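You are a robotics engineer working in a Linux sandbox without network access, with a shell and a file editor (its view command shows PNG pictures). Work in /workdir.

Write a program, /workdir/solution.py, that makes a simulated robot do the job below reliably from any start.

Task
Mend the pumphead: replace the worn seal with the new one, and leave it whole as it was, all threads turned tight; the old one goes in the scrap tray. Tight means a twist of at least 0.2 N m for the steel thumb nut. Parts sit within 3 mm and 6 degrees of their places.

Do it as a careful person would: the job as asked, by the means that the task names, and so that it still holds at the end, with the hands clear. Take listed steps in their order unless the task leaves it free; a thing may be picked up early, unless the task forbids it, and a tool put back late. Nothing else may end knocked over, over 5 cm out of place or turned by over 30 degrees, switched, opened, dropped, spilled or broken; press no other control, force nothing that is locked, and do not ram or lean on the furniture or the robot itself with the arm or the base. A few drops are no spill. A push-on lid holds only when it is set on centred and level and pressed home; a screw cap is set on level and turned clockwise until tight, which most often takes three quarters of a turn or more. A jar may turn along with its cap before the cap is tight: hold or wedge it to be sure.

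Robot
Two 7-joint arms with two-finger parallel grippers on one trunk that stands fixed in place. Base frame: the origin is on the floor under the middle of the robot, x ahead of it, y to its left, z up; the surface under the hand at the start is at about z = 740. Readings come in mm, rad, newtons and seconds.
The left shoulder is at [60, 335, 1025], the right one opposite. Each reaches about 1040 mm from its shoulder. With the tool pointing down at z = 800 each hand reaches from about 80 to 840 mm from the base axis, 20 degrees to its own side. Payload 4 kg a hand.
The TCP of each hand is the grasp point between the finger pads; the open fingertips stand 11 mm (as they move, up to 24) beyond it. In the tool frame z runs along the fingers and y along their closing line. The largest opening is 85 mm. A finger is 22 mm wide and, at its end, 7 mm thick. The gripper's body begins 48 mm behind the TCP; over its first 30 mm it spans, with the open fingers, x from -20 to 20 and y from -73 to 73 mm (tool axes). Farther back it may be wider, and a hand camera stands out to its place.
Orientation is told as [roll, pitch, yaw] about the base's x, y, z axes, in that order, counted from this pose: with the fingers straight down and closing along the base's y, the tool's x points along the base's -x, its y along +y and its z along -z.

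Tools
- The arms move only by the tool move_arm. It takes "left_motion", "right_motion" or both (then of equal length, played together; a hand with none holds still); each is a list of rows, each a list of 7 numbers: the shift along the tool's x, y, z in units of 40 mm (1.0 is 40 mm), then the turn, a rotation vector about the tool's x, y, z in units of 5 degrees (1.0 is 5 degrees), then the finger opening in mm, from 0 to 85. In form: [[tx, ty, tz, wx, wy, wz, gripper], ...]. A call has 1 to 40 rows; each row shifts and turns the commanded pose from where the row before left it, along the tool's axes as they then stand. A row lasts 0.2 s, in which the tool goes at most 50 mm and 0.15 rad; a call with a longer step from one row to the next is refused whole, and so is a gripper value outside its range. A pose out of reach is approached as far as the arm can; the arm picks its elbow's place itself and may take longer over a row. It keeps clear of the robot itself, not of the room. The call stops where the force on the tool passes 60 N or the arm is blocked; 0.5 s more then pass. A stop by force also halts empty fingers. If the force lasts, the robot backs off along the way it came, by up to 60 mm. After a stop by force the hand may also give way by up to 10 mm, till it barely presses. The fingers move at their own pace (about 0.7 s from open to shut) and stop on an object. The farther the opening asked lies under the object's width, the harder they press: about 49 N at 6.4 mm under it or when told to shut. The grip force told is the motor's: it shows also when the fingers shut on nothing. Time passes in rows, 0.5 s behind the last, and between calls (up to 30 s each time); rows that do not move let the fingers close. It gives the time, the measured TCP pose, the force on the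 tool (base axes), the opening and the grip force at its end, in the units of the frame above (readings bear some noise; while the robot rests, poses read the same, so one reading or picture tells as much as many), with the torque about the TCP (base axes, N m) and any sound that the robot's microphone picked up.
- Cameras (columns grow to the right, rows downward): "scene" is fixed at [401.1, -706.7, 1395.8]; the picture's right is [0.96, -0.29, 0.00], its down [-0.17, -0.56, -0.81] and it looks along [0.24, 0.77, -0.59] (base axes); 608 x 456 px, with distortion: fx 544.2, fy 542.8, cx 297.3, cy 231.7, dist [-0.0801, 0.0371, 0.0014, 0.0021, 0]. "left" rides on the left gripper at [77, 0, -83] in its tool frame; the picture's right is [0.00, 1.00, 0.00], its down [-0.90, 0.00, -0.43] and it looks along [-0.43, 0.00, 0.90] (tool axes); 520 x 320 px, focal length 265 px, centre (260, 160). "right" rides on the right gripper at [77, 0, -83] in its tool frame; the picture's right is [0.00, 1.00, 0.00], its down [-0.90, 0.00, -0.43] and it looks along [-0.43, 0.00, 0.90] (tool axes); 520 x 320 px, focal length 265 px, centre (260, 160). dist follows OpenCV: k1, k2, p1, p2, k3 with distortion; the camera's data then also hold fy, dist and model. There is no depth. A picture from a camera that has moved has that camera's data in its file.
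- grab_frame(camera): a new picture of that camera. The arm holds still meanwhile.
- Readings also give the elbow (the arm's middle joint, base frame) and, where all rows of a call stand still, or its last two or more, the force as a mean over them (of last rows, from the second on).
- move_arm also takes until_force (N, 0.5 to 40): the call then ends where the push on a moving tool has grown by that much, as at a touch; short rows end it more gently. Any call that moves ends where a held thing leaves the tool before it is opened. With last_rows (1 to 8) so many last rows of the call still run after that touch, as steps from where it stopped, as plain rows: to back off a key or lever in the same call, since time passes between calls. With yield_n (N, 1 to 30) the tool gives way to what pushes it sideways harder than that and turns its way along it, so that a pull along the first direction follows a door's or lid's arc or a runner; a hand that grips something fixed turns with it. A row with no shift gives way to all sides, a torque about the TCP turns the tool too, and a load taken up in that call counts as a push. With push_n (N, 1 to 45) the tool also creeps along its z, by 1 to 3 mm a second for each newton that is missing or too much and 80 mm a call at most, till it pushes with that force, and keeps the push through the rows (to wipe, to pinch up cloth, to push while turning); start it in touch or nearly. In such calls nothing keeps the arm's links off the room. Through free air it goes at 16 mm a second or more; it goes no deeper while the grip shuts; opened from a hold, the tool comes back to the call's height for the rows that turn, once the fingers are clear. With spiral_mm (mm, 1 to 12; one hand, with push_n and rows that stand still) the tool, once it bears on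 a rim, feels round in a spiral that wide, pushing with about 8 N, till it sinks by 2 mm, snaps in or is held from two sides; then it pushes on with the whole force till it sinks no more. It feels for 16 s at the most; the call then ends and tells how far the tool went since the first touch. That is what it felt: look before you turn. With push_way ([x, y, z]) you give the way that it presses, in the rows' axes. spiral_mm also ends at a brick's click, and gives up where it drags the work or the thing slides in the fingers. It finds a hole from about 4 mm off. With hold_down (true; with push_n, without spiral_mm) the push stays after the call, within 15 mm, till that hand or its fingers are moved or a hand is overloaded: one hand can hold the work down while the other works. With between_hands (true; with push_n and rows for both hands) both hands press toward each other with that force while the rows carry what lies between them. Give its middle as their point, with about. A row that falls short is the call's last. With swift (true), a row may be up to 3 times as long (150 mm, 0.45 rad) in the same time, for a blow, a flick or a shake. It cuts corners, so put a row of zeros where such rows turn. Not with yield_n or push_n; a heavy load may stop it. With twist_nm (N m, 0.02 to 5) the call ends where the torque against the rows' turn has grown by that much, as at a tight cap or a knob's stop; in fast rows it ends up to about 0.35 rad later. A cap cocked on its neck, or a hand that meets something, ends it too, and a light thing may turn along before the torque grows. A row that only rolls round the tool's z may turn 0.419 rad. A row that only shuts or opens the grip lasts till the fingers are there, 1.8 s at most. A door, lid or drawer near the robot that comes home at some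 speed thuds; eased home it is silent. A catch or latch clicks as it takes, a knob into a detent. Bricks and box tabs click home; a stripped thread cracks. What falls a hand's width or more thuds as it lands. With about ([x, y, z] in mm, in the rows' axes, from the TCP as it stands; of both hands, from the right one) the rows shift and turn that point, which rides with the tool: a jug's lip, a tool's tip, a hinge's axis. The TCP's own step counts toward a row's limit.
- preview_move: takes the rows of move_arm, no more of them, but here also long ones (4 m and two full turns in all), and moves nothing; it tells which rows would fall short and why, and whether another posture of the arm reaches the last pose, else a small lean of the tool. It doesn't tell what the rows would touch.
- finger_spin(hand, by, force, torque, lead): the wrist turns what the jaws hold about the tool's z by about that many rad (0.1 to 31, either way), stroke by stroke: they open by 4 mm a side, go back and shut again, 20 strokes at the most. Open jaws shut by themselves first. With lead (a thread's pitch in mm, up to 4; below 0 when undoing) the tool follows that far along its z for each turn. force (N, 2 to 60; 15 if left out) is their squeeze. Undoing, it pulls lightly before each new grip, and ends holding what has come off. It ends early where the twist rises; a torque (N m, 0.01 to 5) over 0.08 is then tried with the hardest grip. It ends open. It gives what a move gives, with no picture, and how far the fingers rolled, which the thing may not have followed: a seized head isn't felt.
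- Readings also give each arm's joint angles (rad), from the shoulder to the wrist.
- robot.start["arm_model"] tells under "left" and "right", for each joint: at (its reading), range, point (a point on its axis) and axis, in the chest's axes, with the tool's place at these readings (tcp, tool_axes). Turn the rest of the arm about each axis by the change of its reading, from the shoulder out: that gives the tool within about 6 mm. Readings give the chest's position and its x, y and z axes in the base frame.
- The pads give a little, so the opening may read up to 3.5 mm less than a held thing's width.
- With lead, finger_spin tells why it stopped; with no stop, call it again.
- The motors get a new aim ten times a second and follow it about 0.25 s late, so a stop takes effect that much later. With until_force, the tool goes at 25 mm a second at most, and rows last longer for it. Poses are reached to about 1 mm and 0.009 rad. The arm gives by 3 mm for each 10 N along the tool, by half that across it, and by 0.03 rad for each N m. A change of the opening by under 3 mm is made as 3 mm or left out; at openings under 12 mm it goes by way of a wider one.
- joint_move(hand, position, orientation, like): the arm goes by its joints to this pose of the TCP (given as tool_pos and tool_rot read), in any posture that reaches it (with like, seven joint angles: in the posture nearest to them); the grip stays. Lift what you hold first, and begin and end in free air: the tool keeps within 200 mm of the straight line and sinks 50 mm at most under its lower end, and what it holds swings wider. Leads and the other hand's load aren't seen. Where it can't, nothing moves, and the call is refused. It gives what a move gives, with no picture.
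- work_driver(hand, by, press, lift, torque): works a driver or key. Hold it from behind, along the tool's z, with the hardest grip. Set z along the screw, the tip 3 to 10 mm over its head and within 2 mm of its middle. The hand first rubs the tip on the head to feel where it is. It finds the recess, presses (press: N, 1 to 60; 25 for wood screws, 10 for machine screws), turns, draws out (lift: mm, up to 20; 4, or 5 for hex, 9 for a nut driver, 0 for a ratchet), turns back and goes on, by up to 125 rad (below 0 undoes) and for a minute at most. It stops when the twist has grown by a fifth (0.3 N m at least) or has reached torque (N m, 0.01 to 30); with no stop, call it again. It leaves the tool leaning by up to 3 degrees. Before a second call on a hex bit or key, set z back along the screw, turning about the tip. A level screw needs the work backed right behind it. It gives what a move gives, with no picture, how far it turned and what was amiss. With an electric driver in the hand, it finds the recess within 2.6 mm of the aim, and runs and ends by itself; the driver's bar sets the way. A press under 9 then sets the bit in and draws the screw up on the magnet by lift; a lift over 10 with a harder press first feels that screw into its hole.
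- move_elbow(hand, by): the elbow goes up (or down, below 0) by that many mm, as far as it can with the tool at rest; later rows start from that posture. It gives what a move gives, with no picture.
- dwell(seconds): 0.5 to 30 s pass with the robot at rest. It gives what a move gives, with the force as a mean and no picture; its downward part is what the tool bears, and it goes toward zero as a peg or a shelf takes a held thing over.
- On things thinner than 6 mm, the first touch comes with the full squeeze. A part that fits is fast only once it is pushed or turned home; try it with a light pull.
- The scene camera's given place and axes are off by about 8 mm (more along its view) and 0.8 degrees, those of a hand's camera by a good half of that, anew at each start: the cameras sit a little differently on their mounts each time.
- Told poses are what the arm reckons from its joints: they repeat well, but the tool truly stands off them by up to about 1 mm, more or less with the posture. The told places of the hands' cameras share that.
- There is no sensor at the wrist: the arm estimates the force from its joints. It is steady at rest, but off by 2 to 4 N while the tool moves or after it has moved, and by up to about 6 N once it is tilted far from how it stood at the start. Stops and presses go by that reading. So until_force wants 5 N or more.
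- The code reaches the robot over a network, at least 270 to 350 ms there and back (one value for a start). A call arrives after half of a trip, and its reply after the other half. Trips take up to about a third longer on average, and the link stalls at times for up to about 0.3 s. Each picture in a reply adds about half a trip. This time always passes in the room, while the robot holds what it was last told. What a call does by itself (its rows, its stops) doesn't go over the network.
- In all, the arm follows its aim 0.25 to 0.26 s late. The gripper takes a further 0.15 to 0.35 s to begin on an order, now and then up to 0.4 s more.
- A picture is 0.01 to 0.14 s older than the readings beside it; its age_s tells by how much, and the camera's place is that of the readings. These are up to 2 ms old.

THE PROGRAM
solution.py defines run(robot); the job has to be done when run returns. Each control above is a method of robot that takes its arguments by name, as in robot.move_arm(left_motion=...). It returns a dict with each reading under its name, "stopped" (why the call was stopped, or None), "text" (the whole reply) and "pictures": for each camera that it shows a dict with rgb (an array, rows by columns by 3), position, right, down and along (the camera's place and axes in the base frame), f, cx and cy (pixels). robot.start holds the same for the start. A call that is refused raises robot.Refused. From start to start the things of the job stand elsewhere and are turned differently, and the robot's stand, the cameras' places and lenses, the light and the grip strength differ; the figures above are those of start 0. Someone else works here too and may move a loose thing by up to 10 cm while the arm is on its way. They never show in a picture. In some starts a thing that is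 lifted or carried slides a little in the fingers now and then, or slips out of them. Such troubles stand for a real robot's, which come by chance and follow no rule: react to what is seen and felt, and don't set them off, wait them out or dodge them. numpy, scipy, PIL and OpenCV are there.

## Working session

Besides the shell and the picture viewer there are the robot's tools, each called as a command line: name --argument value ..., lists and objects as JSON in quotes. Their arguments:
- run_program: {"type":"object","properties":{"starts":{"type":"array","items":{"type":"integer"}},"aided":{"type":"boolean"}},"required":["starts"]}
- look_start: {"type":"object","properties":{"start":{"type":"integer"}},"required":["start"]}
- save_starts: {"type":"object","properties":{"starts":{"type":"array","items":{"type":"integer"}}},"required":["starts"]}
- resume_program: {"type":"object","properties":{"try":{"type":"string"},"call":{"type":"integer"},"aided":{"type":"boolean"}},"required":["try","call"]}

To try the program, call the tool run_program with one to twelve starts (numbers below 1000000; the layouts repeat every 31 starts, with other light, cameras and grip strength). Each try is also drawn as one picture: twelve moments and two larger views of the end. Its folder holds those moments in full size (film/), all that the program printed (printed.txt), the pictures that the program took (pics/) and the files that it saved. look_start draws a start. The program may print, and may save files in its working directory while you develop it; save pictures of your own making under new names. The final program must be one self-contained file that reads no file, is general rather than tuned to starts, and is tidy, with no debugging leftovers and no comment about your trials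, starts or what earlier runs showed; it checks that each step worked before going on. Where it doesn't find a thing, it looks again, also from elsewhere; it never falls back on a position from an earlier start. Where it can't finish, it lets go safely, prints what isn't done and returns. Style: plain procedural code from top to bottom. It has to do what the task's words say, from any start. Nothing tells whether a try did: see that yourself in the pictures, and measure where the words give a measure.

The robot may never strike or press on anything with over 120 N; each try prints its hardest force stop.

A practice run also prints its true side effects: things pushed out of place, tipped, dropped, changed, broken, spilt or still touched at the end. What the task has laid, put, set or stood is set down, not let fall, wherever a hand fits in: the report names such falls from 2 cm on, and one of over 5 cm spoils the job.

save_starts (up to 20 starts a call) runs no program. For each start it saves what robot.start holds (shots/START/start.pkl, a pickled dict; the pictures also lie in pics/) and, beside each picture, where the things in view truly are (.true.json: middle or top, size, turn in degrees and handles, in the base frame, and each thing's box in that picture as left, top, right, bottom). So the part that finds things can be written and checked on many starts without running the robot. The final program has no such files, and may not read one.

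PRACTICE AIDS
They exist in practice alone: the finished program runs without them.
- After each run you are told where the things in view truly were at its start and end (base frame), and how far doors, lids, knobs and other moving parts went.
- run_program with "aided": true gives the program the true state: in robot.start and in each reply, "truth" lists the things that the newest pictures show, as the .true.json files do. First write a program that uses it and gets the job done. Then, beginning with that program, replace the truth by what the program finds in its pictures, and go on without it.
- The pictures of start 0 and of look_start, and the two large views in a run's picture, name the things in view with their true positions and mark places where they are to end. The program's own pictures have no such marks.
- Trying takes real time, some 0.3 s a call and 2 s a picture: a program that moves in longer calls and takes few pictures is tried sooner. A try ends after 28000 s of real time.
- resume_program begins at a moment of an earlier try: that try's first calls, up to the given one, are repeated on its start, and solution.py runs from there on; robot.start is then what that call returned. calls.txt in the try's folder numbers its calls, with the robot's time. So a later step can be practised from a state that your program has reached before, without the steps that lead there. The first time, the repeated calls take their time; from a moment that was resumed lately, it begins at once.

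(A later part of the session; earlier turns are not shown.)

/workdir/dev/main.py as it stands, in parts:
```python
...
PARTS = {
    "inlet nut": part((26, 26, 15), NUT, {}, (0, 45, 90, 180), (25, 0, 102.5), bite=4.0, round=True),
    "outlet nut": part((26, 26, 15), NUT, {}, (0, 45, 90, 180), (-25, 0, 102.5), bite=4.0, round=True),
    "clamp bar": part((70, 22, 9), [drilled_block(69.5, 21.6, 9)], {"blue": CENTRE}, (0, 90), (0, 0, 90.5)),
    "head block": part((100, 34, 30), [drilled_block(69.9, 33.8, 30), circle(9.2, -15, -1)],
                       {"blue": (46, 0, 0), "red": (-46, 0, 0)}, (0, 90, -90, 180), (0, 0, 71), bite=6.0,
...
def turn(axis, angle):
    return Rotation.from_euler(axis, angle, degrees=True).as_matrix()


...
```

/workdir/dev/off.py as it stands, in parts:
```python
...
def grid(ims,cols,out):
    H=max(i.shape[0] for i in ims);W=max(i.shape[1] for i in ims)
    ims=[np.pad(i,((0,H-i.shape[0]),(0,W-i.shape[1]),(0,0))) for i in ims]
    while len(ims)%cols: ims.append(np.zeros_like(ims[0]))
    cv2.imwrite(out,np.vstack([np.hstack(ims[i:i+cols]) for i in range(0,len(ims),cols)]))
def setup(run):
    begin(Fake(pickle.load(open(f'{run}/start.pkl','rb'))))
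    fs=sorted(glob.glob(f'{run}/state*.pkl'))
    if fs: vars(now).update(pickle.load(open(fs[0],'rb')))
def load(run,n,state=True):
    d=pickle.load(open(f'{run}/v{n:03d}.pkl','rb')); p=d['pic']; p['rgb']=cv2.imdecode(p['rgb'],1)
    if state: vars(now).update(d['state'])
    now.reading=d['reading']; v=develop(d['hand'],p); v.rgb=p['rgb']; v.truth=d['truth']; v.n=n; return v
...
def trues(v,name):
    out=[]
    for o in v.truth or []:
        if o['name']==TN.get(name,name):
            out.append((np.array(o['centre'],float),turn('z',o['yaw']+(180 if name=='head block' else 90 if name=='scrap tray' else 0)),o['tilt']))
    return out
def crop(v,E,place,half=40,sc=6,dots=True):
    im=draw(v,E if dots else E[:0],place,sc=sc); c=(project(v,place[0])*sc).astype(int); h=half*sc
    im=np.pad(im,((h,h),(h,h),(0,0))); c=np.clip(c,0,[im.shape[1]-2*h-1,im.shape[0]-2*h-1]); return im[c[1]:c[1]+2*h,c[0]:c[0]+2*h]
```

```bash
cd /workdir; sed -n 860,1300p dev/main.py
```

```text
    """Turns the pump's x axis toward its blue inlet, away from the red outlet."""
    for _ in range(2):
        centre, axes = seat_of("head block", now.hand)
        port = centre + axes @ PARTS["head block"].mark + block([-3] * 3, [3] * 3, 2)
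        blue, red = (sum(sample(view, view.colour[colour], port).sum() for view in views)
                     for colour in ("blue", "red"))
        if blue > red:
            return
        now.pump = {hand: (centre, axes @ turn("z", 180)) for hand, (centre, axes) in now.pump.items()}
    raise Unfinished("the ports of the head block were not seen")


def learn_bench():
    """Finds the pump, calibrates both cameras, maps the bench and finds the tray and the new seal."""
    views = survey()
    near = hand_for(now.pump[now.hand][0])
    hands = sorted(SIDE, key=lambda hand: hand == near)
    close = {hand: circle_pump(hand, (30, 120, 210, 300)) for hand in hands}
    feel_height()
    for hand in hands:
        if not calibrate(hand, close[hand]):
            close[hand] += circle_pump(hand, (255, 165, 75))
            if not calibrate(hand, close[hand]):
                raise Unfinished(f"the {hand} camera could not be calibrated")
    views += close["left"] + close["right"]
    for view in views:
        mount_camera(view, now.mount[view.hand])
    face_inlet(close[near])
    now.place = {name: seat_of(name, near) for name in ("worn seal", "head block", "clamp bar") + NUTS}
    now.sure = set(now.place)

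    map_bench(views)
    for name in ("scrap tray", "new seal"):
        fits = [found for view in views for found in identify(name, view, candidates(name, view)[:2])]
        best = max(fits, key=lambda found: found.gain, default=None)
        now.place[name] = (best.place[0] if best else np.array([500, 0, now.table + 5]),
                           best.place[1] if best and name == "scrap tray" else LEVEL)
    find("scrap tray")
    find("new seal")


# ---------------------------------------------------------------- taking and putting

def all_poses(hand, points, yaws, tilts, cants=(0,)):
    """Every combination, with the yaws brought into the wrist's range."""
    poses = np.array([[*point, *angles] for point in points for angles in product(yaws, tilts, cants)], float)
    lowest = heading(poses[:, :3] - SHOULDER[hand]) + (-10 if hand == "left" else -350)
    poses[:, 3] = lowest + (poses[:, 3] - lowest) % 360
    return poses


def awkwardness(hand, poses, shape, height):
    """The cost of passing close to things, of straining the arm and of repeating a pose that has failed."""
    cost = sum(np.clip(-headroom(poses, shape, height, margin), 0, 3) for margin in (5, 9, 16)) / 6
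    cost += abs(poses[:, 4]) / 10 + abs(poses[:, 3] - pose_of(hand)[3]) / 500
    cost += np.maximum(0, wrist_bend(hand, raised(poses, 100)) - 100) / 5
    cost += np.maximum(0, 380 - np.linalg.norm(wrist_of(hand, poses), axis=1)) / 50
    for failed in now.failed:
        alike = np.cos(np.radians(poses[:, 3] - failed[3]))
        cost += (alike ** 8 * 2 + (alike > 0.9)) * (np.linalg.norm(poses[:, :3] - failed[:3], axis=1) < 40)
    return cost + 1000 * ~(in_reach(hand, poses) & in_reach(hand, raised(poses, 25)))


def plan_grasp(name, hand):
    """The best way for a hand to take a part: its cost, the pose and how the part will be held."""
    thing = PARTS[name]
    centre, axes = seat_of(name, hand) if is_seated(name) else now.place[name]
    tip = 0
    if not thing.round:
        tip = 90 * round(np.degrees(np.arctan2(axes[2, 1], axes[2, 2])) / 90)
        axes = axes @ turn("x", -tip)
        yaws = heading(axes[:, 1]) + np.array([90, 270])
    elif abs(axes[2, 2]) < 0.98:
        yaws = heading(axes[:, 2]) + np.array([0, 180])
    else:
        yaws = heading(now.pump[hand][1][:, 0]) + np.arange(0, 360, 10)
    width = thing.size[2 if tip % 180 else 1]
    length = finger_length(width)
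    poses = np.tile(all_poses(hand, [centre], yaws, (0, 10, 20, 30, -10, -20, -30, -45)), (3, 1))
    tool = tool_axes(poses)
    aside = np.repeat([0, 5, -5], len(poses) // 3)
    poses[:, :3] -= tool[:, :, 2] * (length - thing.bite) + tool[:, :, 0] * aside[:, None]

    shape = np.vstack([hand_shape(width + CLEARANCE), finger_shape(width, 1), finger_shape(width, -1)])
    height = relief(name)
    rise = np.maximum(0, 1.5 - headroom(poses, shape, height, 2))
    poses = raised(poses, rise)
    offset = np.einsum("nij,ni->nj", tool, centre - poses[:, :3])
    lean = np.degrees(np.arctan2(-tool[:, :, 0] @ axes[:, 2], -tool[:, :, 2] @ axes[:, 2]))
    misses = (offset[:, 2] > length + thing.size[2] / 2 - 2) | (abs(offset[:, 0]) > 7)
    cost = (awkwardness(hand, poses, shape, height) + rise + abs(offset[:, 0]) / 4 + abs(lean) / 10
            + abs(lean - lean.clip(*TILTS)) / 2 + 5 * np.maximum(0, offset[:, 2] - length) + 1000 * misses)
    best = cost.argmin()
    facing = 0 if thing.round or tool[best, :, 1] @ axes[:, 1] > 0 else 180
    hold = SimpleNamespace(name=name, width=width, offset=offset[best], lean=lean[best], facing=facing, tip=tip)
    return cost[best], poses[best], hold


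def free_spots(name, hand, near):
    """Open places on the bare table, close to a point, where the part can be taken up again."""
    free = now.bare & (relief(name) < now.table + 1)
    room = cv2.distanceTransform(np.uint8(free), cv2.DIST_L2, 5) * CELL
    usable = (room > PARTS[name].size[0] / 2 + 34) & (CELLS[..., 0] > 370)
    goal = now.place["scrap tray"][0] if name == "worn seal" else seat_of(name, hand)[0]
    for user in (hand, hand_for(goal)):
        distance = np.linalg.norm(CELLS - SHOULDER[user][:2], axis=-1)
        usable &= (distance > 330) & (distance < 660)
    points = CELLS[::5, ::5][usable[::5, ::5]]
    points = points[np.argsort(np.linalg.norm(points - near[:2], axis=1))[:60:6]]
    return np.c_[points, np.full(len(points), now.table)]


def plan_release(hand, hold, goal, near):
    """The pose at which a held part rests at its goal, or None if the hand cannot bring it there.

    Aside, a part that is not upright is turned toward upright as far as the hand can.
    """
    thing = PARTS[hold.name]
    yaws, cants = heading(now.pump[hand][1][:, 0]) + np.arange(0, 360, 15), [0]
    if goal == "seat":
        points, tilts = [seat_of(hold.name, hand)[0] + UP * THREAD * (hold.name in NUTS)], [hold.lean]
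        if not thing.round:
            yaws = yaws[0] - hold.facing + np.array([0, 180] if hold.name == "clamp bar" else [0])
        if abs(hold.lean) > 15 or hold.tip:
            return None
    elif goal == "tray":
        centre, axes = now.place["scrap tray"]
        points = [centre + axes @ (x, y, -7) for x, y in ((0, 0), (20, 0), (-20, 0), (0, 12), (0, -12))]
        tilts = (0, 8, 16, 24, -8, -16, -24)
    else:
        points, tilts = free_spots(hold.name, hand, near), [np.clip(hold.lean, *TILTS)]
        if hold.tip:
            cants = [np.sign(hold.tip) * (57 if hold.facing else -57)]
        if not len(points):
            return None
    poses = all_poses(hand, points, yaws, tilts, cants)
    tool = tool_axes(poses)
    cost = np.linalg.norm(poses[:, :2] - points[0][:2], axis=1) / 30
    poses[:, :3] -= tool @ hold.offset
    if goal != "seat":
        poses[:, 2] -= (tool[:, 2] @ (held_shape(hold) - hold.offset).T).min(1)

    shape = hand_shape(hold.width + CLEARANCE)
    height = relief(hold.name)
    rise = np.maximum(0, -headroom(poses, shape, height, 2))
    poses = raised(poses, rise)
    most = 3 if goal == "seat" else 19 if hold.tip else 8
    cost += awkwardness(hand, poses, shape, height) + rise + 1000 * (rise > most)
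    return poses[cost.argmin()] if cost.min() < 1000 else None


def grasp(hand, width):
    """Shuts the fingers and checks by their opening that they have the part."""
    set_fingers(hand, 0)
    if not -4.5 < opening_of(hand) - width < 2.5:
        set_fingers(hand, width + CLEARANCE)
        raise Mishap("the fingers did not close on it")


def take(name, goal):
    """Grips a part with the hand that does it best. Tells if there is any way to get at it."""
    plans = {hand: plan_grasp(name, hand) for hand in SIDE}
    costs = {hand: cost + 0.3 * (hand != now.hand) + 2 * (plan_release(hand, hold, goal, pose) is None)
             for hand, (cost, pose, hold) in plans.items()}
    hand = min(costs, key=costs.get)
    if costs[hand] >= 1000:
        return False
    _, pose, hold = plans[hand]
    now.failed.append(pose)
    now.sure.discard(name)
    travel(hand, pose, hold.width + CLEARANCE)
    set_fingers(hand, hold.width + CLEARANCE)
    if lower(hand, pose) > 3:
        raise Mishap("the fingers landed on something")
    grasp(hand, hold.width)
    now.failed.pop()
    now.hold = hold
    return True


def measure_hold(view):
    """Finds how the part sits between the fingers now."""
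    hold, edges = now.hold, PARTS[now.hold.name].edges
    position, axes = measured(view.hand)
    place = position + axes @ hold.offset, axes @ held_axes(hold)
    steady = fit([view], edges, place, (2.5, 1.5, 0, 0, 0, 0), 200, axes, axes)
    slid = fit([view], edges, place, (9, 1.5, 7, 0, 25, 0), 15000, axes, axes)
    found = slid if slid.gain > 1.2 * steady.gain else steady
    if found.quality > 0.2:
        hold.offset = axes.T @ (found.place[0] - position) * [1, 0, 1]
        hold.lean += Rotation.from_matrix(found.place[1] @ place[1].T).as_rotvec(degrees=True) @ axes[:, 1]


def push_home(hand, pose):
    """Lowers the held part onto the studs or the piston, feeling for the hole if it catches."""
    for _ in range(3):
        if lower(hand, pose, past=6) < 2.5:
            break
        play(hand, np.zeros((2, 6)), push_n=10, spiral_mm=4)
        pose = np.r_[measured(hand)[0][:2], pose[2:]]
        if measured(hand)[0][2] - pose[2] < 2.5:
            break
        play(hand, np.tile([0, 0, -4, 0, 0, 0], (4, 1)))
        now.aim[hand] = measured(hand)
    else:
        raise Mishap("it did not go down onto its seat")
    if now.hold.name not in NUTS:
        lower(hand, pose, past=9, force=18 if now.hold.name == "new seal" else 8)


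def put(goal):
    """Puts the held part on its seat, in the tray or aside. Tells if this hand could do that."""
    hand, name = now.hand, now.hold.name
    for checked in (False, True):
        pose = plan_release(hand, now.hold, goal, pose_of(hand))
        if pose is None:
            return False
        travel(hand, pose)
        if not checked:
            view = look(hand)
            measure_hold(view)
            if goal == "seat":
                track_pump(view)
    now.failed.append(pose)
    if goal == "seat":
        push_home(hand, pose)
    elif lower(hand, pose, past=0 if now.hold.tip else 10) > 8:
        now.bare[rectangle((pose[:3], LEVEL), 50, 50)] = False
        raise Mishap("something is in the way under it")
    now.failed.pop()

    hold, now.hold = now.hold, None
    position, axes = measured(hand)
    centre = position + axes @ hold.offset
    centre[2] = {"aside": now.table, "tray": now.table + 4}.get(goal, 0) + PARTS[name].size[2] / 2
    now.place[name] = seat_of(name, hand) if goal == "seat" else (centre, turn("z", pose[3] + hold.facing))
    set_fingers(hand, hold.width + CLEARANCE)
    if hold.tip:
        play(hand, np.tile([0, 0, -5, 0, 0, 0], (8, 1)))
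    elif abs(hold.lean - pose[4]) < 10:
        now.sure.add(name)
    if goal == "seat" and name in NUTS:
        screw_on(hand, name)
    return True


# ---------------------------------------------------------------- the thumb nuts

def grip_nut(hand, name, risen, yaw):
    """Opens the fingers, swings round to a yaw and grips a nut that stands some way up its stud."""
    pose = pose_at(seat_of(name, hand)[0] + UP * (risen + 20.5), yaw)
    set_fingers(hand, NUT_WIDTH + CLEARANCE)
    glide(hand, pose_at(pose, pose_of(hand)[3]))
    roll(hand, yaw)
    glide(hand, pose)
    grasp(hand, NUT_WIDTH)


def unscrew(name):
    """Turns a nut off its stud stroke by stroke, until it follows a light pull."""
    hand = hand_for(now.place[name][0])
    centre = seat_of(name, hand)[0]
    first, last = yaw_range(hand, centre)
    pose = pose_at(centre + UP * 21, first)
    travel(hand, pose, NUT_WIDTH + CLEARANCE)
    if lower(hand, pose) > 3:
        raise Mishap("the fingers landed on something")
    now.tight.discard(name)
    now.sure.discard(name)
    risen, stroke = 0.0, PITCH * (last - first) / 360
    for _ in range(16):
        grip_nut(hand, name, risen, first)
        roll(hand, last, stroke)
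        risen = min(risen + stroke, THREAD)
        if risen > THREAD - 2:
            before, pose = measured(hand)[0][2], pose_of(hand)
            follow(hand, between(pose, raised(pose, 4.5), 1.5))
            if measured(hand)[0][2] - before > 2.5:
                now.hold = SimpleNamespace(name=name, width=NUT_WIDTH, offset=UP * 20.5, lean=0.0, facing=0, tip=0)
                return
            follow(hand, [pose])
    set_fingers(hand, NUT_WIDTH + CLEARANCE)
    raise Unfinished(f"the {name} does not come off")


def screw_on(hand, name):
    """Turns a nut down stroke by stroke, until it resists the twist right after three fresh grips."""
    last, first = yaw_range(hand, seat_of(name, hand)[0])
    risen, firm = THREAD, 0
    for _ in range(30):
        grip_nut(hand, name, risen, first)
        if risen > THREAD - 1.5:
            follow(hand, [raised(pose_of(hand), -2)])
        stopped = roll(hand, last, -PITCH * (first - last) / 360, twist_nm=TWIST)
        yaw = pose_of(hand)[3]
        if stopped:
            roll(hand, max(last, yaw - 40))
        risen = max(0.0, risen - PITCH * (first - pose_of(hand)[3]) / 360)
        firm = firm + 1 if stopped and first - yaw < 25 else 0
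        if firm == 3:
            break
    set_fingers(hand, NUT_WIDTH + CLEARANCE)
    if firm < 3 or risen > 2:
        raise Mishap("it did not run down its stud and tighten")
    now.tight.add(name)


# ---------------------------------------------------------------- the job

def is_seated(name):
    centre, axes = now.place[name]
    if not PARTS[name].seat:
        return False
    seat, pump = seat_of(name, hand_for(centre))
    return (np.linalg.norm(centre - seat) < 3 and axes[2, 2] > 0.99
            and (name != "head block" or axes[:, 0] @ pump[:, 0] > 0))


def has_arrived(name, goal):
    centre = now.place[name][0]
    if goal == "seat":
        return is_seated(name) and (name not in NUTS or name in now.tight)
    if goal == "tray":
        middle, axes = now.place["scrap tray"]
        return (abs(axes.T @ (centre - middle)) < (52, 37, 8)).all()
    return centre[2] < now.table + 40


def is_on_stud(name):
    centre = now.place[name][0]
    return name in NUTS and (abs(centre - seat_of(name, hand_for(centre))[0]) < (4, 4, THREAD + 3)).all()


def bring(name, goal):
    """Takes a part to its goal ("aside", "tray" or "seat"), again if need be, until it is seen there.

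    One that has only fallen into its place is taken up and set down properly.
    """
    set_down = False
    for _ in range(14):
        try:
            if now.hold:
                put("aside")
            if goal == "tray":
                find("scrap tray")
            find(name)
            if has_arrived(name, goal) and (set_down or goal == "aside"):
                return
            set_down = False
            if is_on_stud(name):
                unscrew(name)
            elif not take(name, goal):
                if has_arrived(name, goal):
                    return
                raise Unfinished(f"the {name} lies where the fingers cannot take it")
            set_down = put(goal)
            if not set_down and not put("aside"):
                raise Unfinished(f"there is no room for the {name}")
        except Mishap as mishap:
            print(f"The {name}: {mishap}.")
    raise Unfinished(f"the {name} could not be brought to its place")


def withdraw():
    """Sets down what is still held and takes the hand away."""
    for _ in range(3):
        try:
            if now.hold and not put("aside"):
                lower(now.hand, pose_of(now.hand), past=now.aim[now.hand][0][2] - now.table)
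                now.hold = None
                set_fingers(now.hand, 50)
            travel(now.hand, REST[now.hand], 85)
            return
        except (Mishap, now.robot.Refused) as mishap:
            print(f"While withdrawing: {mishap}.")


def begin(robot):
    now.robot, now.reading = robot, robot.start
    now.random = np.random.default_rng(0)
    now.hand, now.hold = "right", None
    now.aim = {hand: measured(hand) for hand in SIDE}
    now.grip = {hand: 85 for hand in SIDE}
    now.mount = {hand: np.zeros(6) for hand in SIDE}
    now.shade = {hand: table_shade(robot.start["pictures"][hand]["rgb"]) for hand in SIDE}
    now.table, now.ground = 740.0, np.zeros(CELLS.shape[:2], np.float32)
    now.pump, now.place, now.failed, now.tight, now.sure = {}, {}, [], set(), set()


def run(robot):
    steps = [("inlet nut", "aside"), ("outlet nut", "aside"), ("clamp bar", "aside"), ("head block", "aside"),
             ("worn seal", "tray"), ("new seal", "seat"), ("head block", "seat"), ("clamp bar", "seat"),
             ("outlet nut", "seat"), ("inlet nut", "seat")]
    begin(robot)
    try:
        learn_bench()
        while steps:
            bring(*steps[0])
            steps.pop(0)
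        print("The seal is replaced, the nuts are tight and the worn seal lies in the scrap tray.")
    except (Unfinished, Mishap, robot.Refused) as trouble:
        print(f"Stopped: {trouble}. Not done: " + ", ".join(f"{name} ({goal})" for name, goal in steps) + ".")
    withdraw()
```

```bash
cd /workdir; cat dev/off.py; cat dev/wrap.py; cat dev/drill.py; cat dev/mk.sh; cat dev/mkres.py; cat dev/ed.py; cat dev/sm.sh dev/sh.sh; ls runs | tail -8
```

```text
"""offline helpers"""
import sys,pickle,glob,json,time; sys.path.insert(0,'/workdir/dev')
import main as M
from main import *
np.set_printoptions(precision=1,suppress=True,linewidth=200)
class Fake:
    Refused=RuntimeError
    def __init__(s,st): s.start=st
def old(f):
    d=pickle.load(open(f'/workdir/runs/{f}.pkl','rb')); now.reading=d['r']; v=develop('right',d['pic']); v.rgb=d['pic']['rgb']; return v
def setup0():
    begin(Fake(pickle.load(open('/workdir/shots/0/start.pkl','rb'))))
    now.mount['right']=np.r_[-3.6,.54,-8.54,np.degrees([.00224,.00017,.0038])]
    now.table=739.05; now.pump={h:(np.array([687.3,-49.6,739.05]),turn('z',90)) for h in SIDE}; now.tall=np.zeros(CELLS.shape[:2],bool)
def draw(v,E,place,im=None,sc=3,col=(0,0,255)):
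    if im is None: im=cv2.resize(v.rgb[:,:,::-1],None,fx=sc,fy=sc,interpolation=cv2.INTER_CUBIC)
    X=E@place[1].T; P=X[:,0]+place[0]; to=v.eye-P; to/=np.linalg.norm(to,axis=1,keepdims=True)
    seen=np.maximum((X[:,2]*to).sum(1),(X[:,3]*to).sum(1))>.1
    for q in project(v,P)[seen]: cv2.circle(im,tuple(np.round(((q+.5)*sc-.5)*8).astype(int)),8,col,-1,cv2.LINE_AA,3)
    return im
def pl(p): return f"{p[0]} yaw {heading(p[1][:,0]):.1f} tilt {np.degrees(np.arccos(np.clip(p[1][2,2],-1,1))):.0f}/{heading(p[1][:,2]):.0f}"
def grid(ims,cols,out):
    H=max(i.shape[0] for i in ims);W=max(i.shape[1] for i in ims)
    ims=[np.pad(i,((0,H-i.shape[0]),(0,W-i.shape[1]),(0,0))) for i in ims]
    while len(ims)%cols: ims.append(np.zeros_like(ims[0]))
    cv2.imwrite(out,np.vstack([np.hstack(ims[i:i+cols]) for i in range(0,len(ims),cols)]))
def setup(run):
    begin(Fake(pickle.load(open(f'{run}/start.pkl','rb'))))
    fs=sorted(glob.glob(f'{run}/state*.pkl'))
    if fs: vars(now).update(pickle.load(open(fs[0],'rb')))
def load(run,n,state=True):
    d=pickle.load(open(f'{run}/v{n:03d}.pkl','rb')); p=d['pic']; p['rgb']=cv2.imdecode(p['rgb'],1)
    if state: vars(now).update(d['state'])
    now.reading=d['reading']; v=develop(d['hand'],p); v.rgb=p['rgb']; v.truth=d['truth']; v.n=n; return v
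def paint(v):
    im=v.rgb[:,:,::-1].copy(); im[~v.clear]=im[~v.clear]//2+np.uint8([60,0,60])
    for c,col in dict(table=(0,160,0),board=(120,120,0),yellow=(0,255,255),brown=(0,100,255),blue=(255,0,0),red=(0,0,255)).items(): im[v.colour[c]]=im[v.colour[c]]//2+np.uint8(col)//2
    return im
TN={'inlet nut':'steel thumb nut','outlet nut':'steel thumb nut','head block':'steel head block','new seal':'seal'}
def trues(v,name):
    out=[]
    for o in v.truth or []:
        if o['name']==TN.get(name,name):
            out.append((np.array(o['centre'],float),turn('z',o['yaw']+(180 if name=='head block' else 90 if name=='scrap tray' else 0)),o['tilt']))
    return out
def crop(v,E,place,half=40,sc=6,dots=True):
    im=draw(v,E if dots else E[:0],place,sc=sc); c=(project(v,place[0])*sc).astype(int); h=half*sc
    im=np.pad(im,((h,h),(h,h),(0,0))); c=np.clip(c,0,[im.shape[1]-2*h-1,im.shape[0]-2*h-1]); return im[c[1]:c[1]+2*h,c[0]:c[0]+2*h]


# ======== development wrapper (not part of the final program) ========
import pickle as _pk, time as _tm, traceback as _tb
np.set_printoptions(precision=1, suppress=True, linewidth=200)
_D = SimpleNamespace(n=0, pic=0, truth={}, depth=0)
def _state():
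    return {k: v for k, v in vars(now).items() if k not in ('robot', 'reading', 'random')}
class _Robot:
    def __init__(s, r):
        s.r = r; s.start = r.start; s.Refused = r.Refused; s.note(r.start)
    def note(s, r):
        if r.get('truth'):
            names = {o['name'] for o in r['truth']}
            for n in names: _D.truth[n] = [o for o in r['truth'] if o['name'] == n]
            _D.last = names
    def move_arm(s, **k):
        r = s.r.move_arm(**k); _D.n += 1
        h = 'left' if 'left_motion' in k else 'right'
        opt = {a: b for a, b in k.items() if not a.endswith('_motion')}
        ex = [l for l in r['text'].split('\n') if not l.startswith(('left_', 'right_', 'chest', 'clock', 'left joints', 'right joints', 'stopped in row')) and l.strip()]
        print(f"   [{_D.n}] {r['clock']:.0f}s {h[0]} n={len(k[h+'_motion'])} p={np.array(r[h+'_tool_pos'])} r={np.degrees(r[h+'_tool_rot'])} j7={r[h+'_joint angles'][6]:.2f} F={np.array(r[h+'_contact_force'])} Tz={r[h+'_torque'][2]} o={r[h+'_opening']} g={r[h+'_grip_force']} {opt or ''} {'STOP '+r['stopped'][:70] if r['stopped'] else ''} {str(ex)[:200] if ex else ''}")
        return r
    def joint_move(s, **k):
        r = s.r.joint_move(**k); _D.n += 1; h = k['hand']
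        print(f"   [{_D.n}] {r['clock']:.0f}s joint_move {h} p={np.array(r[h+'_tool_pos'])} r={np.degrees(r[h+'_tool_rot'])} q={r[h+'_joint angles']} {r['stopped']}")
        return r
    def grab_frame(s, camera):
        r = s.r.grab_frame(camera=camera); _D.n += 1; s.note(r)
        p = dict(r['pictures'][camera]); p['rgb'] = cv2.imencode('.png', p['rgb'])[1]
        st = _state(); st.pop('ground', None); st.pop('tall', None); st.pop('bare', None)
        _pk.dump({'pic': p, 'hand': camera, 'reading': {k: v for k, v in now.reading.items() if k not in ('pictures', 'truth')}, 'truth': r.get('truth'), 'state': st}, open(f'v{_D.n:03d}.pkl', 'wb'))
        print(f"   [{_D.n}] picture {camera}")
        return r
_TN = {'inlet nut': 'steel thumb nut', 'outlet nut': 'steel thumb nut', 'head block': 'steel head block', 'new seal': 'seal', 'scrap tray': 'scrap tray'}
def _true(name, c):
    n = _TN.get(name, name); os = _D.truth.get(n, [])
    if not os: return ''
    o = min(os, key=lambda o: np.linalg.norm(np.array(o.get('centre', o.get('top'))) - c))
    t = np.array(o.get('centre', o.get('top')))
    return f"TRUE {t} yaw {o.get('yaw')} tilt {o.get('tilt')} err {c - t}" + ('' if n in _D.last else ' (stale)')
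def _trace(fn, show):
    f = globals()[fn]
    def g(*a, **k):
        t = _tm.process_time()
        r = f(*a, **k)
        try:
            m = show(r, *a, **k)
            if m: print(f"  {fn}: {m} ({_tm.process_time()-t:.1f}s cpu)")
        except Exception: _tb.print_exc()
        return r
    globals()[fn] = g
def _pl(p): return f"{p[0]} yaw {heading(p[1][:,0]):.1f} tilt {np.degrees(np.arccos(np.clip(p[1][2,2],-1,1))):.0f}/{heading(p[1][:,2]):.0f}"
_trace('find', lambda r, n: f"{n} {_pl(now.place[n])} {_true(n, now.place[n][0])}")
_trace('fit', lambda r, v, e, p, s, t, *a: ((t == 1000 and len(a) == 0) or len(a) == 2 or e is PUMP_EDGES or e is BASE_EDGES) and f"spread {s} q={r.quality:.2f} g={r.gain:.3f} {_pl(r.place)}")
_trace('identify', lambda r, n, v, p: len(p) and f"{n} points {len(p)} " + '; '.join(f"q={f.quality:.2f} g={f.gain:.3f} {_pl(f.place)}" for f in r[:3]))
_trace('inspect', lambda r, n, v, f: f"{n} {r and 'q=%.2f g=%.3f %s' % (r.quality, r.gain, _pl(r.place))} from {f.place[0]}")
_trace('calibrate', lambda r, h, v: f"{h} {r} mount {np.round(now.mount[h],2).tolist()} pump {_pl(now.pump[h])} table {now.table:.1f}")
_trace('plan_grasp', lambda r, n, h: f"{n} {h} cost {r[0]:.2f} pose {r[1]} off {r[2].offset} lean {r[2].lean:.0f} facing {r[2].facing} tip {r[2].tip}")
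_trace('plan_release', lambda r, h, hold, g, near: f"{hold.name} {h} {g} {r}")
_trace('measure_hold', lambda r, v: f"{now.hold.name} off {now.hold.offset} lean {now.hold.lean:.1f} {_true(now.hold.name, measured(v.hand)[0] + measured(v.hand)[1] @ now.hold.offset)}")
_trace('track_pump', lambda r, v: f"{_pl(now.pump[v.hand])} TRUE {[(o['centre'], o['yaw']) for o in _D.truth.get('wash housing', [])]}")
_trace('lower', lambda r, *a, **k: f"{r:.1f}")
_bring = bring
def bring(name, goal):
    print(f"== {name} -> {goal} at call {_D.n}, {now.reading['clock']:.0f}s")
    _pk.dump(_state(), open(f'state{_D.n:03d}.pkl', 'wb'))
    return _bring(name, goal)
_map = map_bench
def map_bench(views):
    _map(views)
    h = relief() - now.table
    im = np.dstack([np.clip(h * 10, 0, 255), now.bare * 120, np.clip(h, 0, 255)]).astype(np.uint8)
    cv2.imwrite('map.png', im[::-1, ::-1])
_run = run
def run(robot):
    _pk.dump({k: v for k, v in robot.start.items()}, open('start.pkl', 'wb'))
    try: (_resume if '_resume' in globals() else _run)(_Robot(robot))
    except Exception: print(_tb.format_exc())
    print(' ' * 3000 + '.')

# ======== drop drill (development only) ========
_DROP = SimpleNamespace(rng=None, count={}, P=0.55, most=1)
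_glide = glide
def glide(hand, goal, step=30.0):
    if _DROP.rng is None:
        _DROP.rng = np.random.default_rng(int(now.robot.start['pictures']['left']['rgb'].sum()) + _SEED)
    start = pose_of(hand)
    if now.hold and step == 20 and np.linalg.norm((goal - start)[:2]) > 40:
        key = (now.hold.name, _D.step)
        if _DROP.count.get(key, 0) < _DROP.most and _DROP.rng.random() < _DROP.P:
            _DROP.count[key] = _DROP.count.get(key, 0) + 1
            f = _DROP.rng.random()
            _glide(hand, start + (goal - start) * f, step)
            print(f"DRILL drop {key} at {measured(hand)[0]} pump {now.pump[hand][0]}")
            now.robot.move_arm(**{hand + '_motion': [[0, 0, 0, 0, 0, 0, float(now.hold.width + 12)]] * 3})
            now.robot.move_arm(**{hand + '_motion': [[0, 0, 0, 0, 0, 0, 0]] * 2})
    return _glide(hand, goal, step)
_bring2 = bring
def bring(name, goal):
    _D.step = goal
    return _bring2(name, goal)
_SEED = 1
#!/bin/bash
cd /workdir && cat dev/main.py dev/wrap.py $1 > solution.py && python -m py_compile solution.py && echo built
# usage: mkres.py run call 'python statements'  -> builds solution.py that resumes with the saved state
import sys,pickle,base64,zlib,subprocess
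run,call,body=sys.argv[1],int(sys.argv[2]),sys.argv[3]
blob=base64.b64encode(zlib.compress(open(f'/workdir/runs/{run}/state{call:03d}.pkl','rb').read())).decode()
open('/tmp/res.py','w').write(f'''
import base64 as _b, zlib as _z
_STEPS=[("inlet nut", "aside"), ("outlet nut", "aside"), ("clamp bar", "aside"), ("head block", "aside"), ("worn seal", "tray"), ("new seal", "seat"), ("head block", "seat"), ("clamp bar", "seat"), ("outlet nut", "seat"), ("inlet nut", "seat")]
def _resume(robot):
    vars(now).update(_pk.loads(_z.decompress(_b.b64decode("{blob}"))))
    now.robot, now.reading, now.random = robot, robot.start, np.random.default_rng(1)
    _D.n = {call}; _D.last = set()
'''+''.join('    '+l+'\n' for l in body.split('\n')))
subprocess.run(['/workdir/dev/mk.sh','/tmp/res.py'])
class Ed:
    def __init__(s,f='main.py'): s.f=f; s.s=open(f).read()
    def rep(s,a,b):
        assert s.s.count(a)==1,(s.s.count(a),a)
        s.s=s.s.replace(a,b)
    def all(s,a,b):
        assert a in s.s,a
        s.s=s.s.replace(a,b)
    def sub(s,start,end,new):
        i=s.s.index(start); j=s.s.index(end,i); s.s=s.s[:i]+new+s.s[j:]
    def save(s): open(s.f,'w').write(s.s)
#!/bin/bash
# one line per run
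for d in "$@"; do echo "$(basename $d): $(grep -E "^(The|Stop|While|Trace|[A-Za-z]*Error)" $d/printed.txt | cut -c1-90 | sed 's/The seal is replaced.*/OK/; s/: it slipped out of the fingers/:SLIP/; s/: the fingers did not close on it/:NOGRIP/; s/^The //' | tr '\n' ' ') | none $(grep -c 'inspect.*None' $d/printed.txt) oor $(grep -c 'out of reach' $d/printed.txt) pics $(grep -c 'picture' $d/printed.txt)"; done
#!/bin/bash
grep -E '^(==|The|Stop|While|Trace|[A-Za-z]*Error|  find:|  measure_hold|  inspect|  track_pump)' $1/printed.txt | cut -c1-${2:-190} | sed 's/ ([0-9.]*s cpu)//'
023_start7
023_start8
024_start24
024_start26
024_start27
024_start28
024_start29
024_start30
```

```bash
cd /workdir; dev/sh.sh runs/024_start24 170 | tail -32; echo; dev/sh.sh runs/024_start28 170 | tail -40; ls runs/024_start24 | grep state; ls runs/024_start2[789] | grep state | tr '\n' ' '
```

```text
  measure_hold: head block off [ 0.   0.  17.5] lean -1.4 TRUE [412. -40. 804.] yaw -120.0 tilt 33 err [-2.1 -0.2 -0.4]
  inspect: head block q=0.32 g=0.128 [402.7 -38.3 756.3] yaw 59.2 tilt 90/149 from [402.8 -38.  756. ]
  inspect: head block q=0.37 g=0.127 [401.7 -39.  756.9] yaw 59.4 tilt 90/149 from [401.5 -38.8 755.9]
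  inspect: head block None from [593.7  48.3 796.9]
  inspect: head block q=0.42 g=0.226 [401.5 -38.6 755.6] yaw 59.4 tilt 91/149 from [401.4 -38.7 755.5]
  find: head block [401.5 -38.6 755.6] yaw 59.4 tilt 91/149 TRUE [402. -38. 757.] yaw -121.0 tilt 90 err [-0.5 -0.6 -1.4]
  measure_hold: head block off [ 0.   0.  17.5] lean 0.0 TRUE [413. -40. 804.] yaw -120.0 tilt 33 err [-2.3  0.2 -1.3]
  inspect: head block q=0.31 g=0.130 [403.  -39.5 756.6] yaw 59.8 tilt 90/150 from [403.3 -39.  756. ]
  inspect: head block q=0.41 g=0.218 [402.1 -39.7 756.5] yaw 60.1 tilt 90/150 from [401.7 -39.9 755.3]
  find: head block [402.1 -39.7 756.5] yaw 60.1 tilt 90/150 TRUE [403. -39. 757.] yaw -120.0 tilt 90 err [-0.9 -0.7 -0.5]
  measure_hold: head block off [ 0.   0.  17.5] lean 0.3 TRUE [412. -40. 804.] yaw -120.0 tilt 33 err [-2.1 -0.  -0.9]
  inspect: head block q=0.34 g=0.135 [406.7 -41.8 756.3] yaw 61.3 tilt 90/151 from [407.  -41.6 755.3]
  inspect: head block q=0.38 g=0.140 [405.9 -42.2 756.9] yaw 61.1 tilt 90/151 from [405.7 -42.2 755.8]
  find: head block [405.9 -42.2 756.9] yaw 61.1 tilt 90/151 TRUE [406. -42. 757.] yaw -119.0 tilt 90 err [-0.1 -0.2 -0.1]
  measure_hold: head block off [ 0.   0.  17.5] lean 2.3 TRUE [411. -40. 804.] yaw -120.0 tilt 33 err [-0.6  0.2  0. ]
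  inspect: head block q=0.32 g=0.120 [398.4 -37.7 756.3] yaw 57.2 tilt 90/147 from [398.9 -37.7 756.8]
  inspect: head block q=0.42 g=0.211 [397.8 -38.4 756.4] yaw 57.4 tilt 90/147 from [397.4 -38.4 754.3]
  find: head block [397.8 -38.4 756.4] yaw 57.4 tilt 90/147 TRUE [398. -38. 757.] yaw -123.0 tilt 90 err [-0.2 -0.4 -0.6]
  measure_hold: head block off [ 0.   0.  17.5] lean -1.5 TRUE [411. -40. 804.] yaw -120.0 tilt 33 err [-1.1  0.  -0.3]
  inspect: head block q=0.31 g=0.131 [400.6 -38.6 756.6] yaw 60.8 tilt 90/151 from [400.5 -38.7 756.3]
  inspect: head block q=0.38 g=0.212 [400.  -38.9 755.9] yaw 60.7 tilt 90/151 from [399.8 -39.  755.3]
  find: head block [400.  -38.9 755.9] yaw 60.7 tilt 90/151 TRUE [401. -38. 757.] yaw -119.0 tilt 90 err [-1.  -0.9 -1.1]
  measure_hold: head block off [ 0.   0.  17.5] lean 1.0 TRUE [413. -40. 805.] yaw -120.0 tilt 33 err [-2.8 -0.  -1.1]
  inspect: head block q=0.31 g=0.127 [401.6 -38.7 757. ] yaw 59.0 tilt 90/149 from [401.8 -38.7 756.5]
  inspect: head block q=0.39 g=0.207 [400.7 -39.3 756.2] yaw 59.0 tilt 90/149 from [400.6 -39.3 756.2]
  find: head block [400.7 -39.3 756.2] yaw 59.0 tilt 90/149 TRUE [401. -39. 757.] yaw -121.0 tilt 90 err [-0.3 -0.3 -0.8]
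  measure_hold: head block off [ 0.   0.  17.5] lean -0.1 TRUE [412. -40. 804.] yaw -120.0 tilt 33 err [-1.8  0.3 -0.8]
  inspect: head block q=0.30 g=0.114 [405.3 -39.1 757.4] yaw 60.9 tilt 90/151 from [405.8 -39.  755. ]
  inspect: head block q=0.38 g=0.137 [405.  -39.6 756.8] yaw 60.8 tilt 90/151 from [404.4 -39.8 755.1]
  find: head block [405.  -39.6 756.8] yaw 60.8 tilt 90/151 TRUE [405. -39. 757.] yaw -119.0 tilt 90 err [ 0.  -0.6 -0.2]
  measure_hold: head block off [ 0.   0.  17.5] lean 1.1 TRUE [411. -40. 804.] yaw -120.0 tilt 33 err [-1.  -0.   0.1]
Stopped: the head block could not be brought to its place. Not done: head block (seat), clamp bar (seat), outlet nut (seat), inlet nut (seat).

  inspect: scrap tray q=0.61 g=0.473 [ 633.6 -130.   749.7] yaw -176.8 tilt 0/0 from [ 633.5 -129.9  749.7]
  find: scrap tray [ 633.6 -130.   749.7] yaw -176.8 tilt 0/0 TRUE [ 635. -129.  751.] yaw -87.0 tilt 0 err [-1.4 -1.  -1.3]
  inspect: new seal q=0.65 g=0.390 [436.7 126.7 744.4] yaw 5.0 tilt 0/0 from [436.7 126.8 744.3]
  find: new seal [436.7 126.7 744.4] yaw 5.0 tilt 0/0 TRUE [437. 127. 744.] yaw 175.0 tilt 0 err [-0.3 -0.3  0.4]
== inlet nut -> aside at call 43, 137s
  track_pump: [637.4  49.8 739.7] yaw 89.6 tilt 0/0 TRUE [([638.0, 50.0, 789.0], -90.0)]
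  find: inlet nut [637.3  74.5 842.2] yaw 89.6 tilt 0/0 TRUE [638.  75. 842.] yaw -90.0 tilt 0 err [-0.7 -0.5  0.2]
The inlet nut: it slipped out of the fingers.
  inspect: inlet nut q=0.60 g=0.251 [593.6  72.6 755.1] yaw 4.9 tilt 0/0 from [592.8  72.1 756.3]
  find: inlet nut [593.6  72.6 755.1] yaw 4.9 tilt 0/0 TRUE [594.  73. 755.] yaw -176.0 tilt 0 err [-0.4 -0.4  0.1]
== outlet nut -> aside at call 103, 299s
  track_pump: [637.4  49.8 739.7] yaw 89.6 tilt 0/0 TRUE [([638.0, 50.0, 789.0], -90.0)]
  find: outlet nut [637.   24.6 842.2] yaw 89.6 tilt 0/0 TRUE [638.  25. 842.] yaw -90.0 tilt 0 err [-1.  -0.4  0.2]
  measure_hold: outlet nut off [-1.5  0.  20.5] lean 0.0 TRUE [539.  21. 787.] yaw 136.0 tilt 0 err [-0.5  0.8 -0.1]
  find: outlet nut [539.6  19.4 747.2] yaw 149.6 tilt 0/0 TRUE [540.  20. 747.] yaw 136.0 tilt 0 err [-0.4 -0.6  0.2]
== clamp bar -> aside at call 162, 451s
  track_pump: [637.4  49.8 739.7] yaw 89.6 tilt 0/0 TRUE [([638.0, 50.0, 789.0], -90.0)]
  find: clamp bar [636.8  49.8 830.2] yaw 89.7 tilt 0/0 TRUE [638.  50. 831.] yaw -90.0 tilt 0 err [-1.2 -0.2 -0.8]
  measure_hold: clamp bar off [ 0.   0.  21.7] lean 0.0 TRUE [520. 120. 784.] yaw -90.0 tilt 0 err [ 0.1  0.2 -0.9]
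  find: clamp bar [519.3 119.7 744.2] yaw 89.8 tilt 0/0 TRUE [520. 120. 744.] yaw -90.0 tilt 0 err [-0.7 -0.3  0.2]
== head block -> aside at call 180, 480s
  track_pump: [637.4  49.8 739.7] yaw 89.6 tilt 0/0 TRUE [([638.0, 50.0, 789.0], -90.0)]
  find: head block [637.4  49.7 810.7] yaw 89.4 tilt 0/0 TRUE [638.  50. 811.] yaw -90.0 tilt 0 err [-0.6 -0.3 -0.3]
The head block: it slipped out of the fingers.
  inspect: head block None from [548.3  25.2 760.6]
  inspect: head block None from [549.9  24.8 761.4]
  inspect: head block None from [547.3  25.4 759.9]
  inspect: head block None from [565.   17.4 743.5]
  inspect: head block None from [549.4  25.  760. ]
  inspect: head block None from [665.3  81.6 814.2]
  inspect: head block None from [579.8 181.2 768.7]
Stopped: the head block was not found. Not done: head block (aside), worn seal (tray), new seal (seat), head block (seat), clamp bar (seat), outlet nut (seat), inlet nut 
state043.pkl
state104.pkl
state165.pkl
state184.pkl
state202.pkl
state241.pkl
state259.pkl
state043.pkl state108.pkl state167.pkl state189.pkl state241.pkl state265.pkl state298.pkl state342.pkl state043.pkl state103.pkl state162.pkl state180.pkl state043.pkl state103.pkl state160.pkl state180.pkl state197.pkl state217.pkl state259.pkl 
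```

```bash
cd /workdir; ls runs/024_start28/v*.pkl | tr '\n' ' ' | sed 's#runs/024_start28/##g'; echo; grep -n -E "picture|identify|inspect|fit:" runs/024_start28/printed.txt | sed -n '/\[19[0-9]\]/,$p' | cut -c1-220 | head -60
```

```text
v005.pkl v007.pkl v010.pkl v012.pkl v014.pkl v016.pkl v018.pkl v020.pkl v023.pkl v025.pkl v027.pkl v029.pkl v036.pkl v038.pkl v041.pkl v043.pkl v046.pkl v100.pkl v103.pkl v105.pkl v156.pkl v162.pkl v165.pkl v174.pkl v180.pkl v183.pkl v195.pkl v197.pkl v199.pkl v201.pkl v203.pkl v206.pkl v208.pkl v211.pkl v213.pkl v216.pkl v218.pkl v220.pkl v222.pkl v225.pkl v227.pkl v230.pkl v232.pkl v234.pkl v236.pkl v238.pkl v240.pkl v242.pkl v244.pkl v246.pkl v248.pkl v250.pkl v252.pkl v255.pkl v257.pkl v259.pkl v261.pkl v263.pkl v265.pkl v268.pkl v270.pkl v272.pkl v274.pkl v276.pkl v278.pkl v280.pkl v282.pkl 
319:   [195] picture right
321:   [197] picture right
322:  identify: head block points 1 q=0.14 g=0.022 [564.7  87.8 769.7] yaw 163.9 tilt 180/74; q=0.09 g=0.022 [461.2 101.6 761.5] yaw 0.9 tilt 0/0; q=0.09 g=0.022 [510.7  72.8 760.8] yaw 88.8 tilt 90/179 (2.9s cpu)
324:   [199] picture right
325:  identify: head block points 1 q=0.02 g=0.016 [569.  110.6 763.7] yaw 179.8 tilt 180/90 (2.8s cpu)
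327:   [201] picture right
328:  identify: head block points 1 q=0.05 g=0.044 [522.9 117.5 765. ] yaw -93.0 tilt 90/-3; q=0.18 g=0.014 [519.2 116.6 766.2] yaw -91.0 tilt 0/0; q=0.16 g=0.013 [517.3 123.7 758.7] yaw -84.4 tilt 180/-174 (2.9s cpu)
330:   [203] picture right
331:  identify: head block points 2 q=0.33 g=0.198 [549.5  22.9 759.7] yaw 71.6 tilt 90/162; q=0.29 g=0.158 [548.4  25.6 755.1] yaw 70.8 tilt 90/-19; q=0.24 g=0.106 [550.3  23.2 760.7] yaw 70.1 tilt 90/-20 (15.5s cpu)
334:   [206] picture left
335:  identify: head block points 1 q=0.05 g=0.113 [548.3  25.2 760.6] yaw 70.8 tilt 90/161; q=0.03 g=0.103 [547.3  22.4 761.1] yaw 70.6 tilt 90/-19; q=0.18 g=0.050 [544.2  20.9 764.8] yaw 70.3 tilt 0/0 (5.4s cpu)
337:   [208] picture left
338:  identify: head block points 1 q=0.06 g=0.116 [548.4  25.1 759.7] yaw 70.9 tilt 90/-19; q=0.05 g=0.113 [548.3  25.  760.7] yaw 70.7 tilt 90/161; q=0.18 g=0.051 [542.8  19.  768.9] yaw 70.2 tilt 0/0 (5.4s cpu)
339:  identify: head block points 1 q=0.17 g=0.120 [547.2  26.  761.4] yaw 70.9 tilt 90/161; q=0.14 g=0.117 [547.6  25.7 759.9] yaw 71.2 tilt 90/-19; q=0.25 g=0.070 [544.4  21.8 772. ] yaw 71.1 tilt 0/0 (5.7s cpu)
340:  fit: spread (1, 1, 2, 4, 4, 2) q=0.19 g=0.055 [542.3  23.  765.2] yaw 69.3 tilt 14/3 (0.2s cpu)
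341:  fit: spread (2, 2, 4, 0, 0, 2) q=0.21 g=0.043 [547.   25.1 757.9] yaw 70.2 tilt 0/0 (0.2s cpu)
342:  inspect: head block None from [548.3  25.2 760.6] (15.3s cpu)
345:   [211] picture right
347:   [213] picture right
350:   [216] picture left
351:  identify: head block points 2 q=0.14 g=0.101 [546.5  26.9 760.1] yaw 70.6 tilt 90/-19; q=0.13 g=0.093 [545.3  29.2 763.6] yaw 72.5 tilt 90/162; q=0.18 g=0.070 [546.2  33.8 770.8] yaw 71.4 tilt 0/0 (7.7s cpu)
353:   [218] picture left
354:  identify: head block points 2 q=0.25 g=0.105 [548.5  25.3 760.5] yaw 71.0 tilt 90/161; q=0.25 g=0.105 [548.4  25.2 760.2] yaw 71.0 tilt 90/-19; q=0.24 g=0.104 [548.5  25.4 760.9] yaw 71.0 tilt 90/-19 (17.0s cpu)
356:   [220] picture left
357:  identify: head block points 1 q=0.14 g=0.115 [549.9  24.8 761.4] yaw 70.6 tilt 90/-19; q=0.23 g=0.062 [551.5  29.2 768.8] yaw 70.6 tilt 0/0; q=0.15 g=0.046 [558.   22.9 788.5] yaw 71.9 tilt 90/162 (15.4s cpu)
359:   [222] picture left
360:  identify: head block points 1 q=0.20 g=0.132 [549.9  25.9 760.3] yaw 70.7 tilt 90/-19; q=0.23 g=0.062 [551.4  29.2 768.7] yaw 70.7 tilt 0/0; q=0.17 g=0.056 [555.6  22.9 781.7] yaw 70.8 tilt 90/161 (16.0s cpu)
361:  identify: head block points 1 q=0.21 g=0.106 [548.1  25.7 755.7] yaw 69.7 tilt 90/-20; q=0.09 g=0.061 [547.3  16.2 785.9] yaw 71.1 tilt 90/161; q=0.18 g=0.046 [547.8  25.6 767. ] yaw 70.5 tilt 0/0 (8.1s cpu)
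362:  fit: spread (1, 1, 2, 4, 4, 2) q=0.26 g=0.070 [553.2  25.  773.5] yaw 69.4 tilt 88/159 (0.2s cpu)
363:  fit: spread (2, 2, 4, 0, 0, 2) q=0.13 g=0.020 [552.6  28.2 773.4] yaw 70.9 tilt 0/0 (0.2s cpu)
364:  inspect: head block None from [549.9  24.8 761.4] (28.3s cpu)
367:   [225] picture right
369:   [227] picture right
370:  identify: head block points 2 q=0.13 g=0.084 [560.7  90.  774.9] yaw -57.5 tilt 90/-147; q=0.15 g=0.065 [660.5  22.5 824.5] yaw 178.6 tilt 180/89; q=0.17 g=0.053 [661.6  21.4 825.8] yaw 178.5 tilt 0/0 (26.9s cpu)
373:   [230] picture left
374:  identify: head block points 2 q=0.33 g=0.177 [542.9  27.8 762.6] yaw 72.5 tilt 90/163; q=0.27 g=0.174 [543.2  27.3 762.2] yaw 70.8 tilt 90/-19; q=0.24 g=0.106 [565.   17.4 743.5] yaw 71.9 tilt 180/-18 (8.0s cpu)
376:   [232] picture left
377:  identify: head block points 1 q=0.13 g=0.102 [547.3  25.4 759.9] yaw 71.1 tilt 90/-19; q=0.13 g=0.098 [547.   27.9 762.7] yaw 71.1 tilt 90/161; q=0.23 g=0.071 [544.3  23.1 771.7] yaw 71.0 tilt 0/0 (5.2s cpu)
379:   [234] picture left
380:  identify: head block points 1 q=0.16 g=0.123 [547.8  25.6 758.7] yaw 70.9 tilt 90/161; q=0.23 g=0.071 [544.4  23.2 771.7] yaw 71.0 tilt 0/0; q=0.17 g=0.043 [541.6  20.3 776.8] yaw 71.4 tilt 180/-19 (5.2s cpu)
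381:  identify: head block points 1 q=0.22 g=0.110 [548.   25.1 760.8] yaw 70.9 tilt 90/-19; q=0.22 g=0.108 [547.8  25.1 761.2] yaw 70.9 tilt 90/161; q=0.20 g=0.059 [542.4  19.8 768.3] yaw 70.6 tilt 0/0 (5.0s cpu)
382:  fit: spread (1, 1, 2, 4, 4, 2) q=0.20 g=0.054 [543.5  24.1 762.8] yaw 69.6 tilt 11/-4 (0.2s cpu)
383:  fit: spread (2, 2, 4, 0, 0, 2) q=0.20 g=0.040 [547.3  25.1 757.2] yaw 70.4 tilt 0/0 (0.2s cpu)
384:  inspect: head block None from [547.3  25.4 759.9] (13.9s cpu)
386:   [236] picture left
388:   [238] picture left
389:  inspect: head block None from [565.   17.4 743.5] (1.1s cpu)
391:   [240] picture left
393:   [242] picture left
395:   [244] picture left
396:  identify: head block points 2 q=0.30 g=0.083 [556.7  30.  767.1] yaw 70.0 tilt 90/160; q=0.20 g=0.072 [665.3  81.6 814.2] yaw -179.4 tilt 180/91; q=0.20 g=0.072 [665.3  81.6 814.1] yaw -179.4 tilt 180/91 (34.5s cpu
398:   [246] picture left
399:  identify: head block points 1 q=0.31 g=0.181 [549.4  25.  760. ] yaw 71.7 tilt 90/162; q=0.22 g=0.123 [549.8  25.1 760. ] yaw 70.7 tilt 90/-19; q=0.22 g=0.064 [557.3  28.7 769.8] yaw 70.7 tilt 0/0 (15.8s cpu)
401:   [248] picture left
402:  identify: head block points 1 q=0.30 g=0.181 [549.8  25.2 760.8] yaw 71.1 tilt 90/161; q=0.14 g=0.111 [551.1  26.9 761.9] yaw 70.7 tilt 90/-19; q=0.17 g=0.053 [555.5  20.  772.1] yaw 70.9 tilt 0/0 (15.6s cpu)
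403:  identify: head block points 1 q=0.04 g=0.133 [548.6  25.3 760.1] yaw 71.1 tilt 90/161; q=0.23 g=0.067 [548.4  31.9 764.3] yaw 71.2 tilt 0/0; q=0.03 g=0.053 [548.   29.7 783.1] yaw 70.4 tilt 90/-20 (7.6s cpu)
404:  fit: spread (1, 1, 2, 4, 4, 2) q=0.21 g=0.049 [548.   25.5 778.5] yaw 69.6 tilt 101/-20 (0.2s cpu)
405:  fit: spread (2, 2, 4, 0, 0, 2) q=0.14 g=0.010 [546.7  29.2 775.5] yaw 70.5 tilt 0/0 (0.2s cpu)
406:  inspect: head block None from [549.4  25.  760. ] (27.2s cpu)
408:   [250] picture left
```

```bash
cd /workdir; cat > /tmp/a.py <<'E'
import sys; sys.path.insert(0,'/workdir/dev')
from off import *
run='runs/024_start28'; setup(run)
ims=[]
for n in (203,206,208,220,222,248):
    v=load(run,n); t=trues(v,'head block'); print(n,[(a,c) for a,b,c in t])
    P=(np.array([549,26,757.]),turn('z',71)@turn('x',90))
    ims.append(crop(v,PARTS['head block'].edges,P,half=80,sc=3))
grid(ims,3,'/tmp/a.png')
E
python /tmp/a.py
```

```text
203 [(array([549.,  26., 757.]), 90)]
206 [(array([549.,  26., 757.]), 90)]
208 [(array([549.,  26., 757.]), 90)]
220 [(array([549.,  26., 757.]), 90)]
222 [(array([549.,  26., 757.]), 90)]
248 [(array([549.,  26., 757.]), 90)]
```

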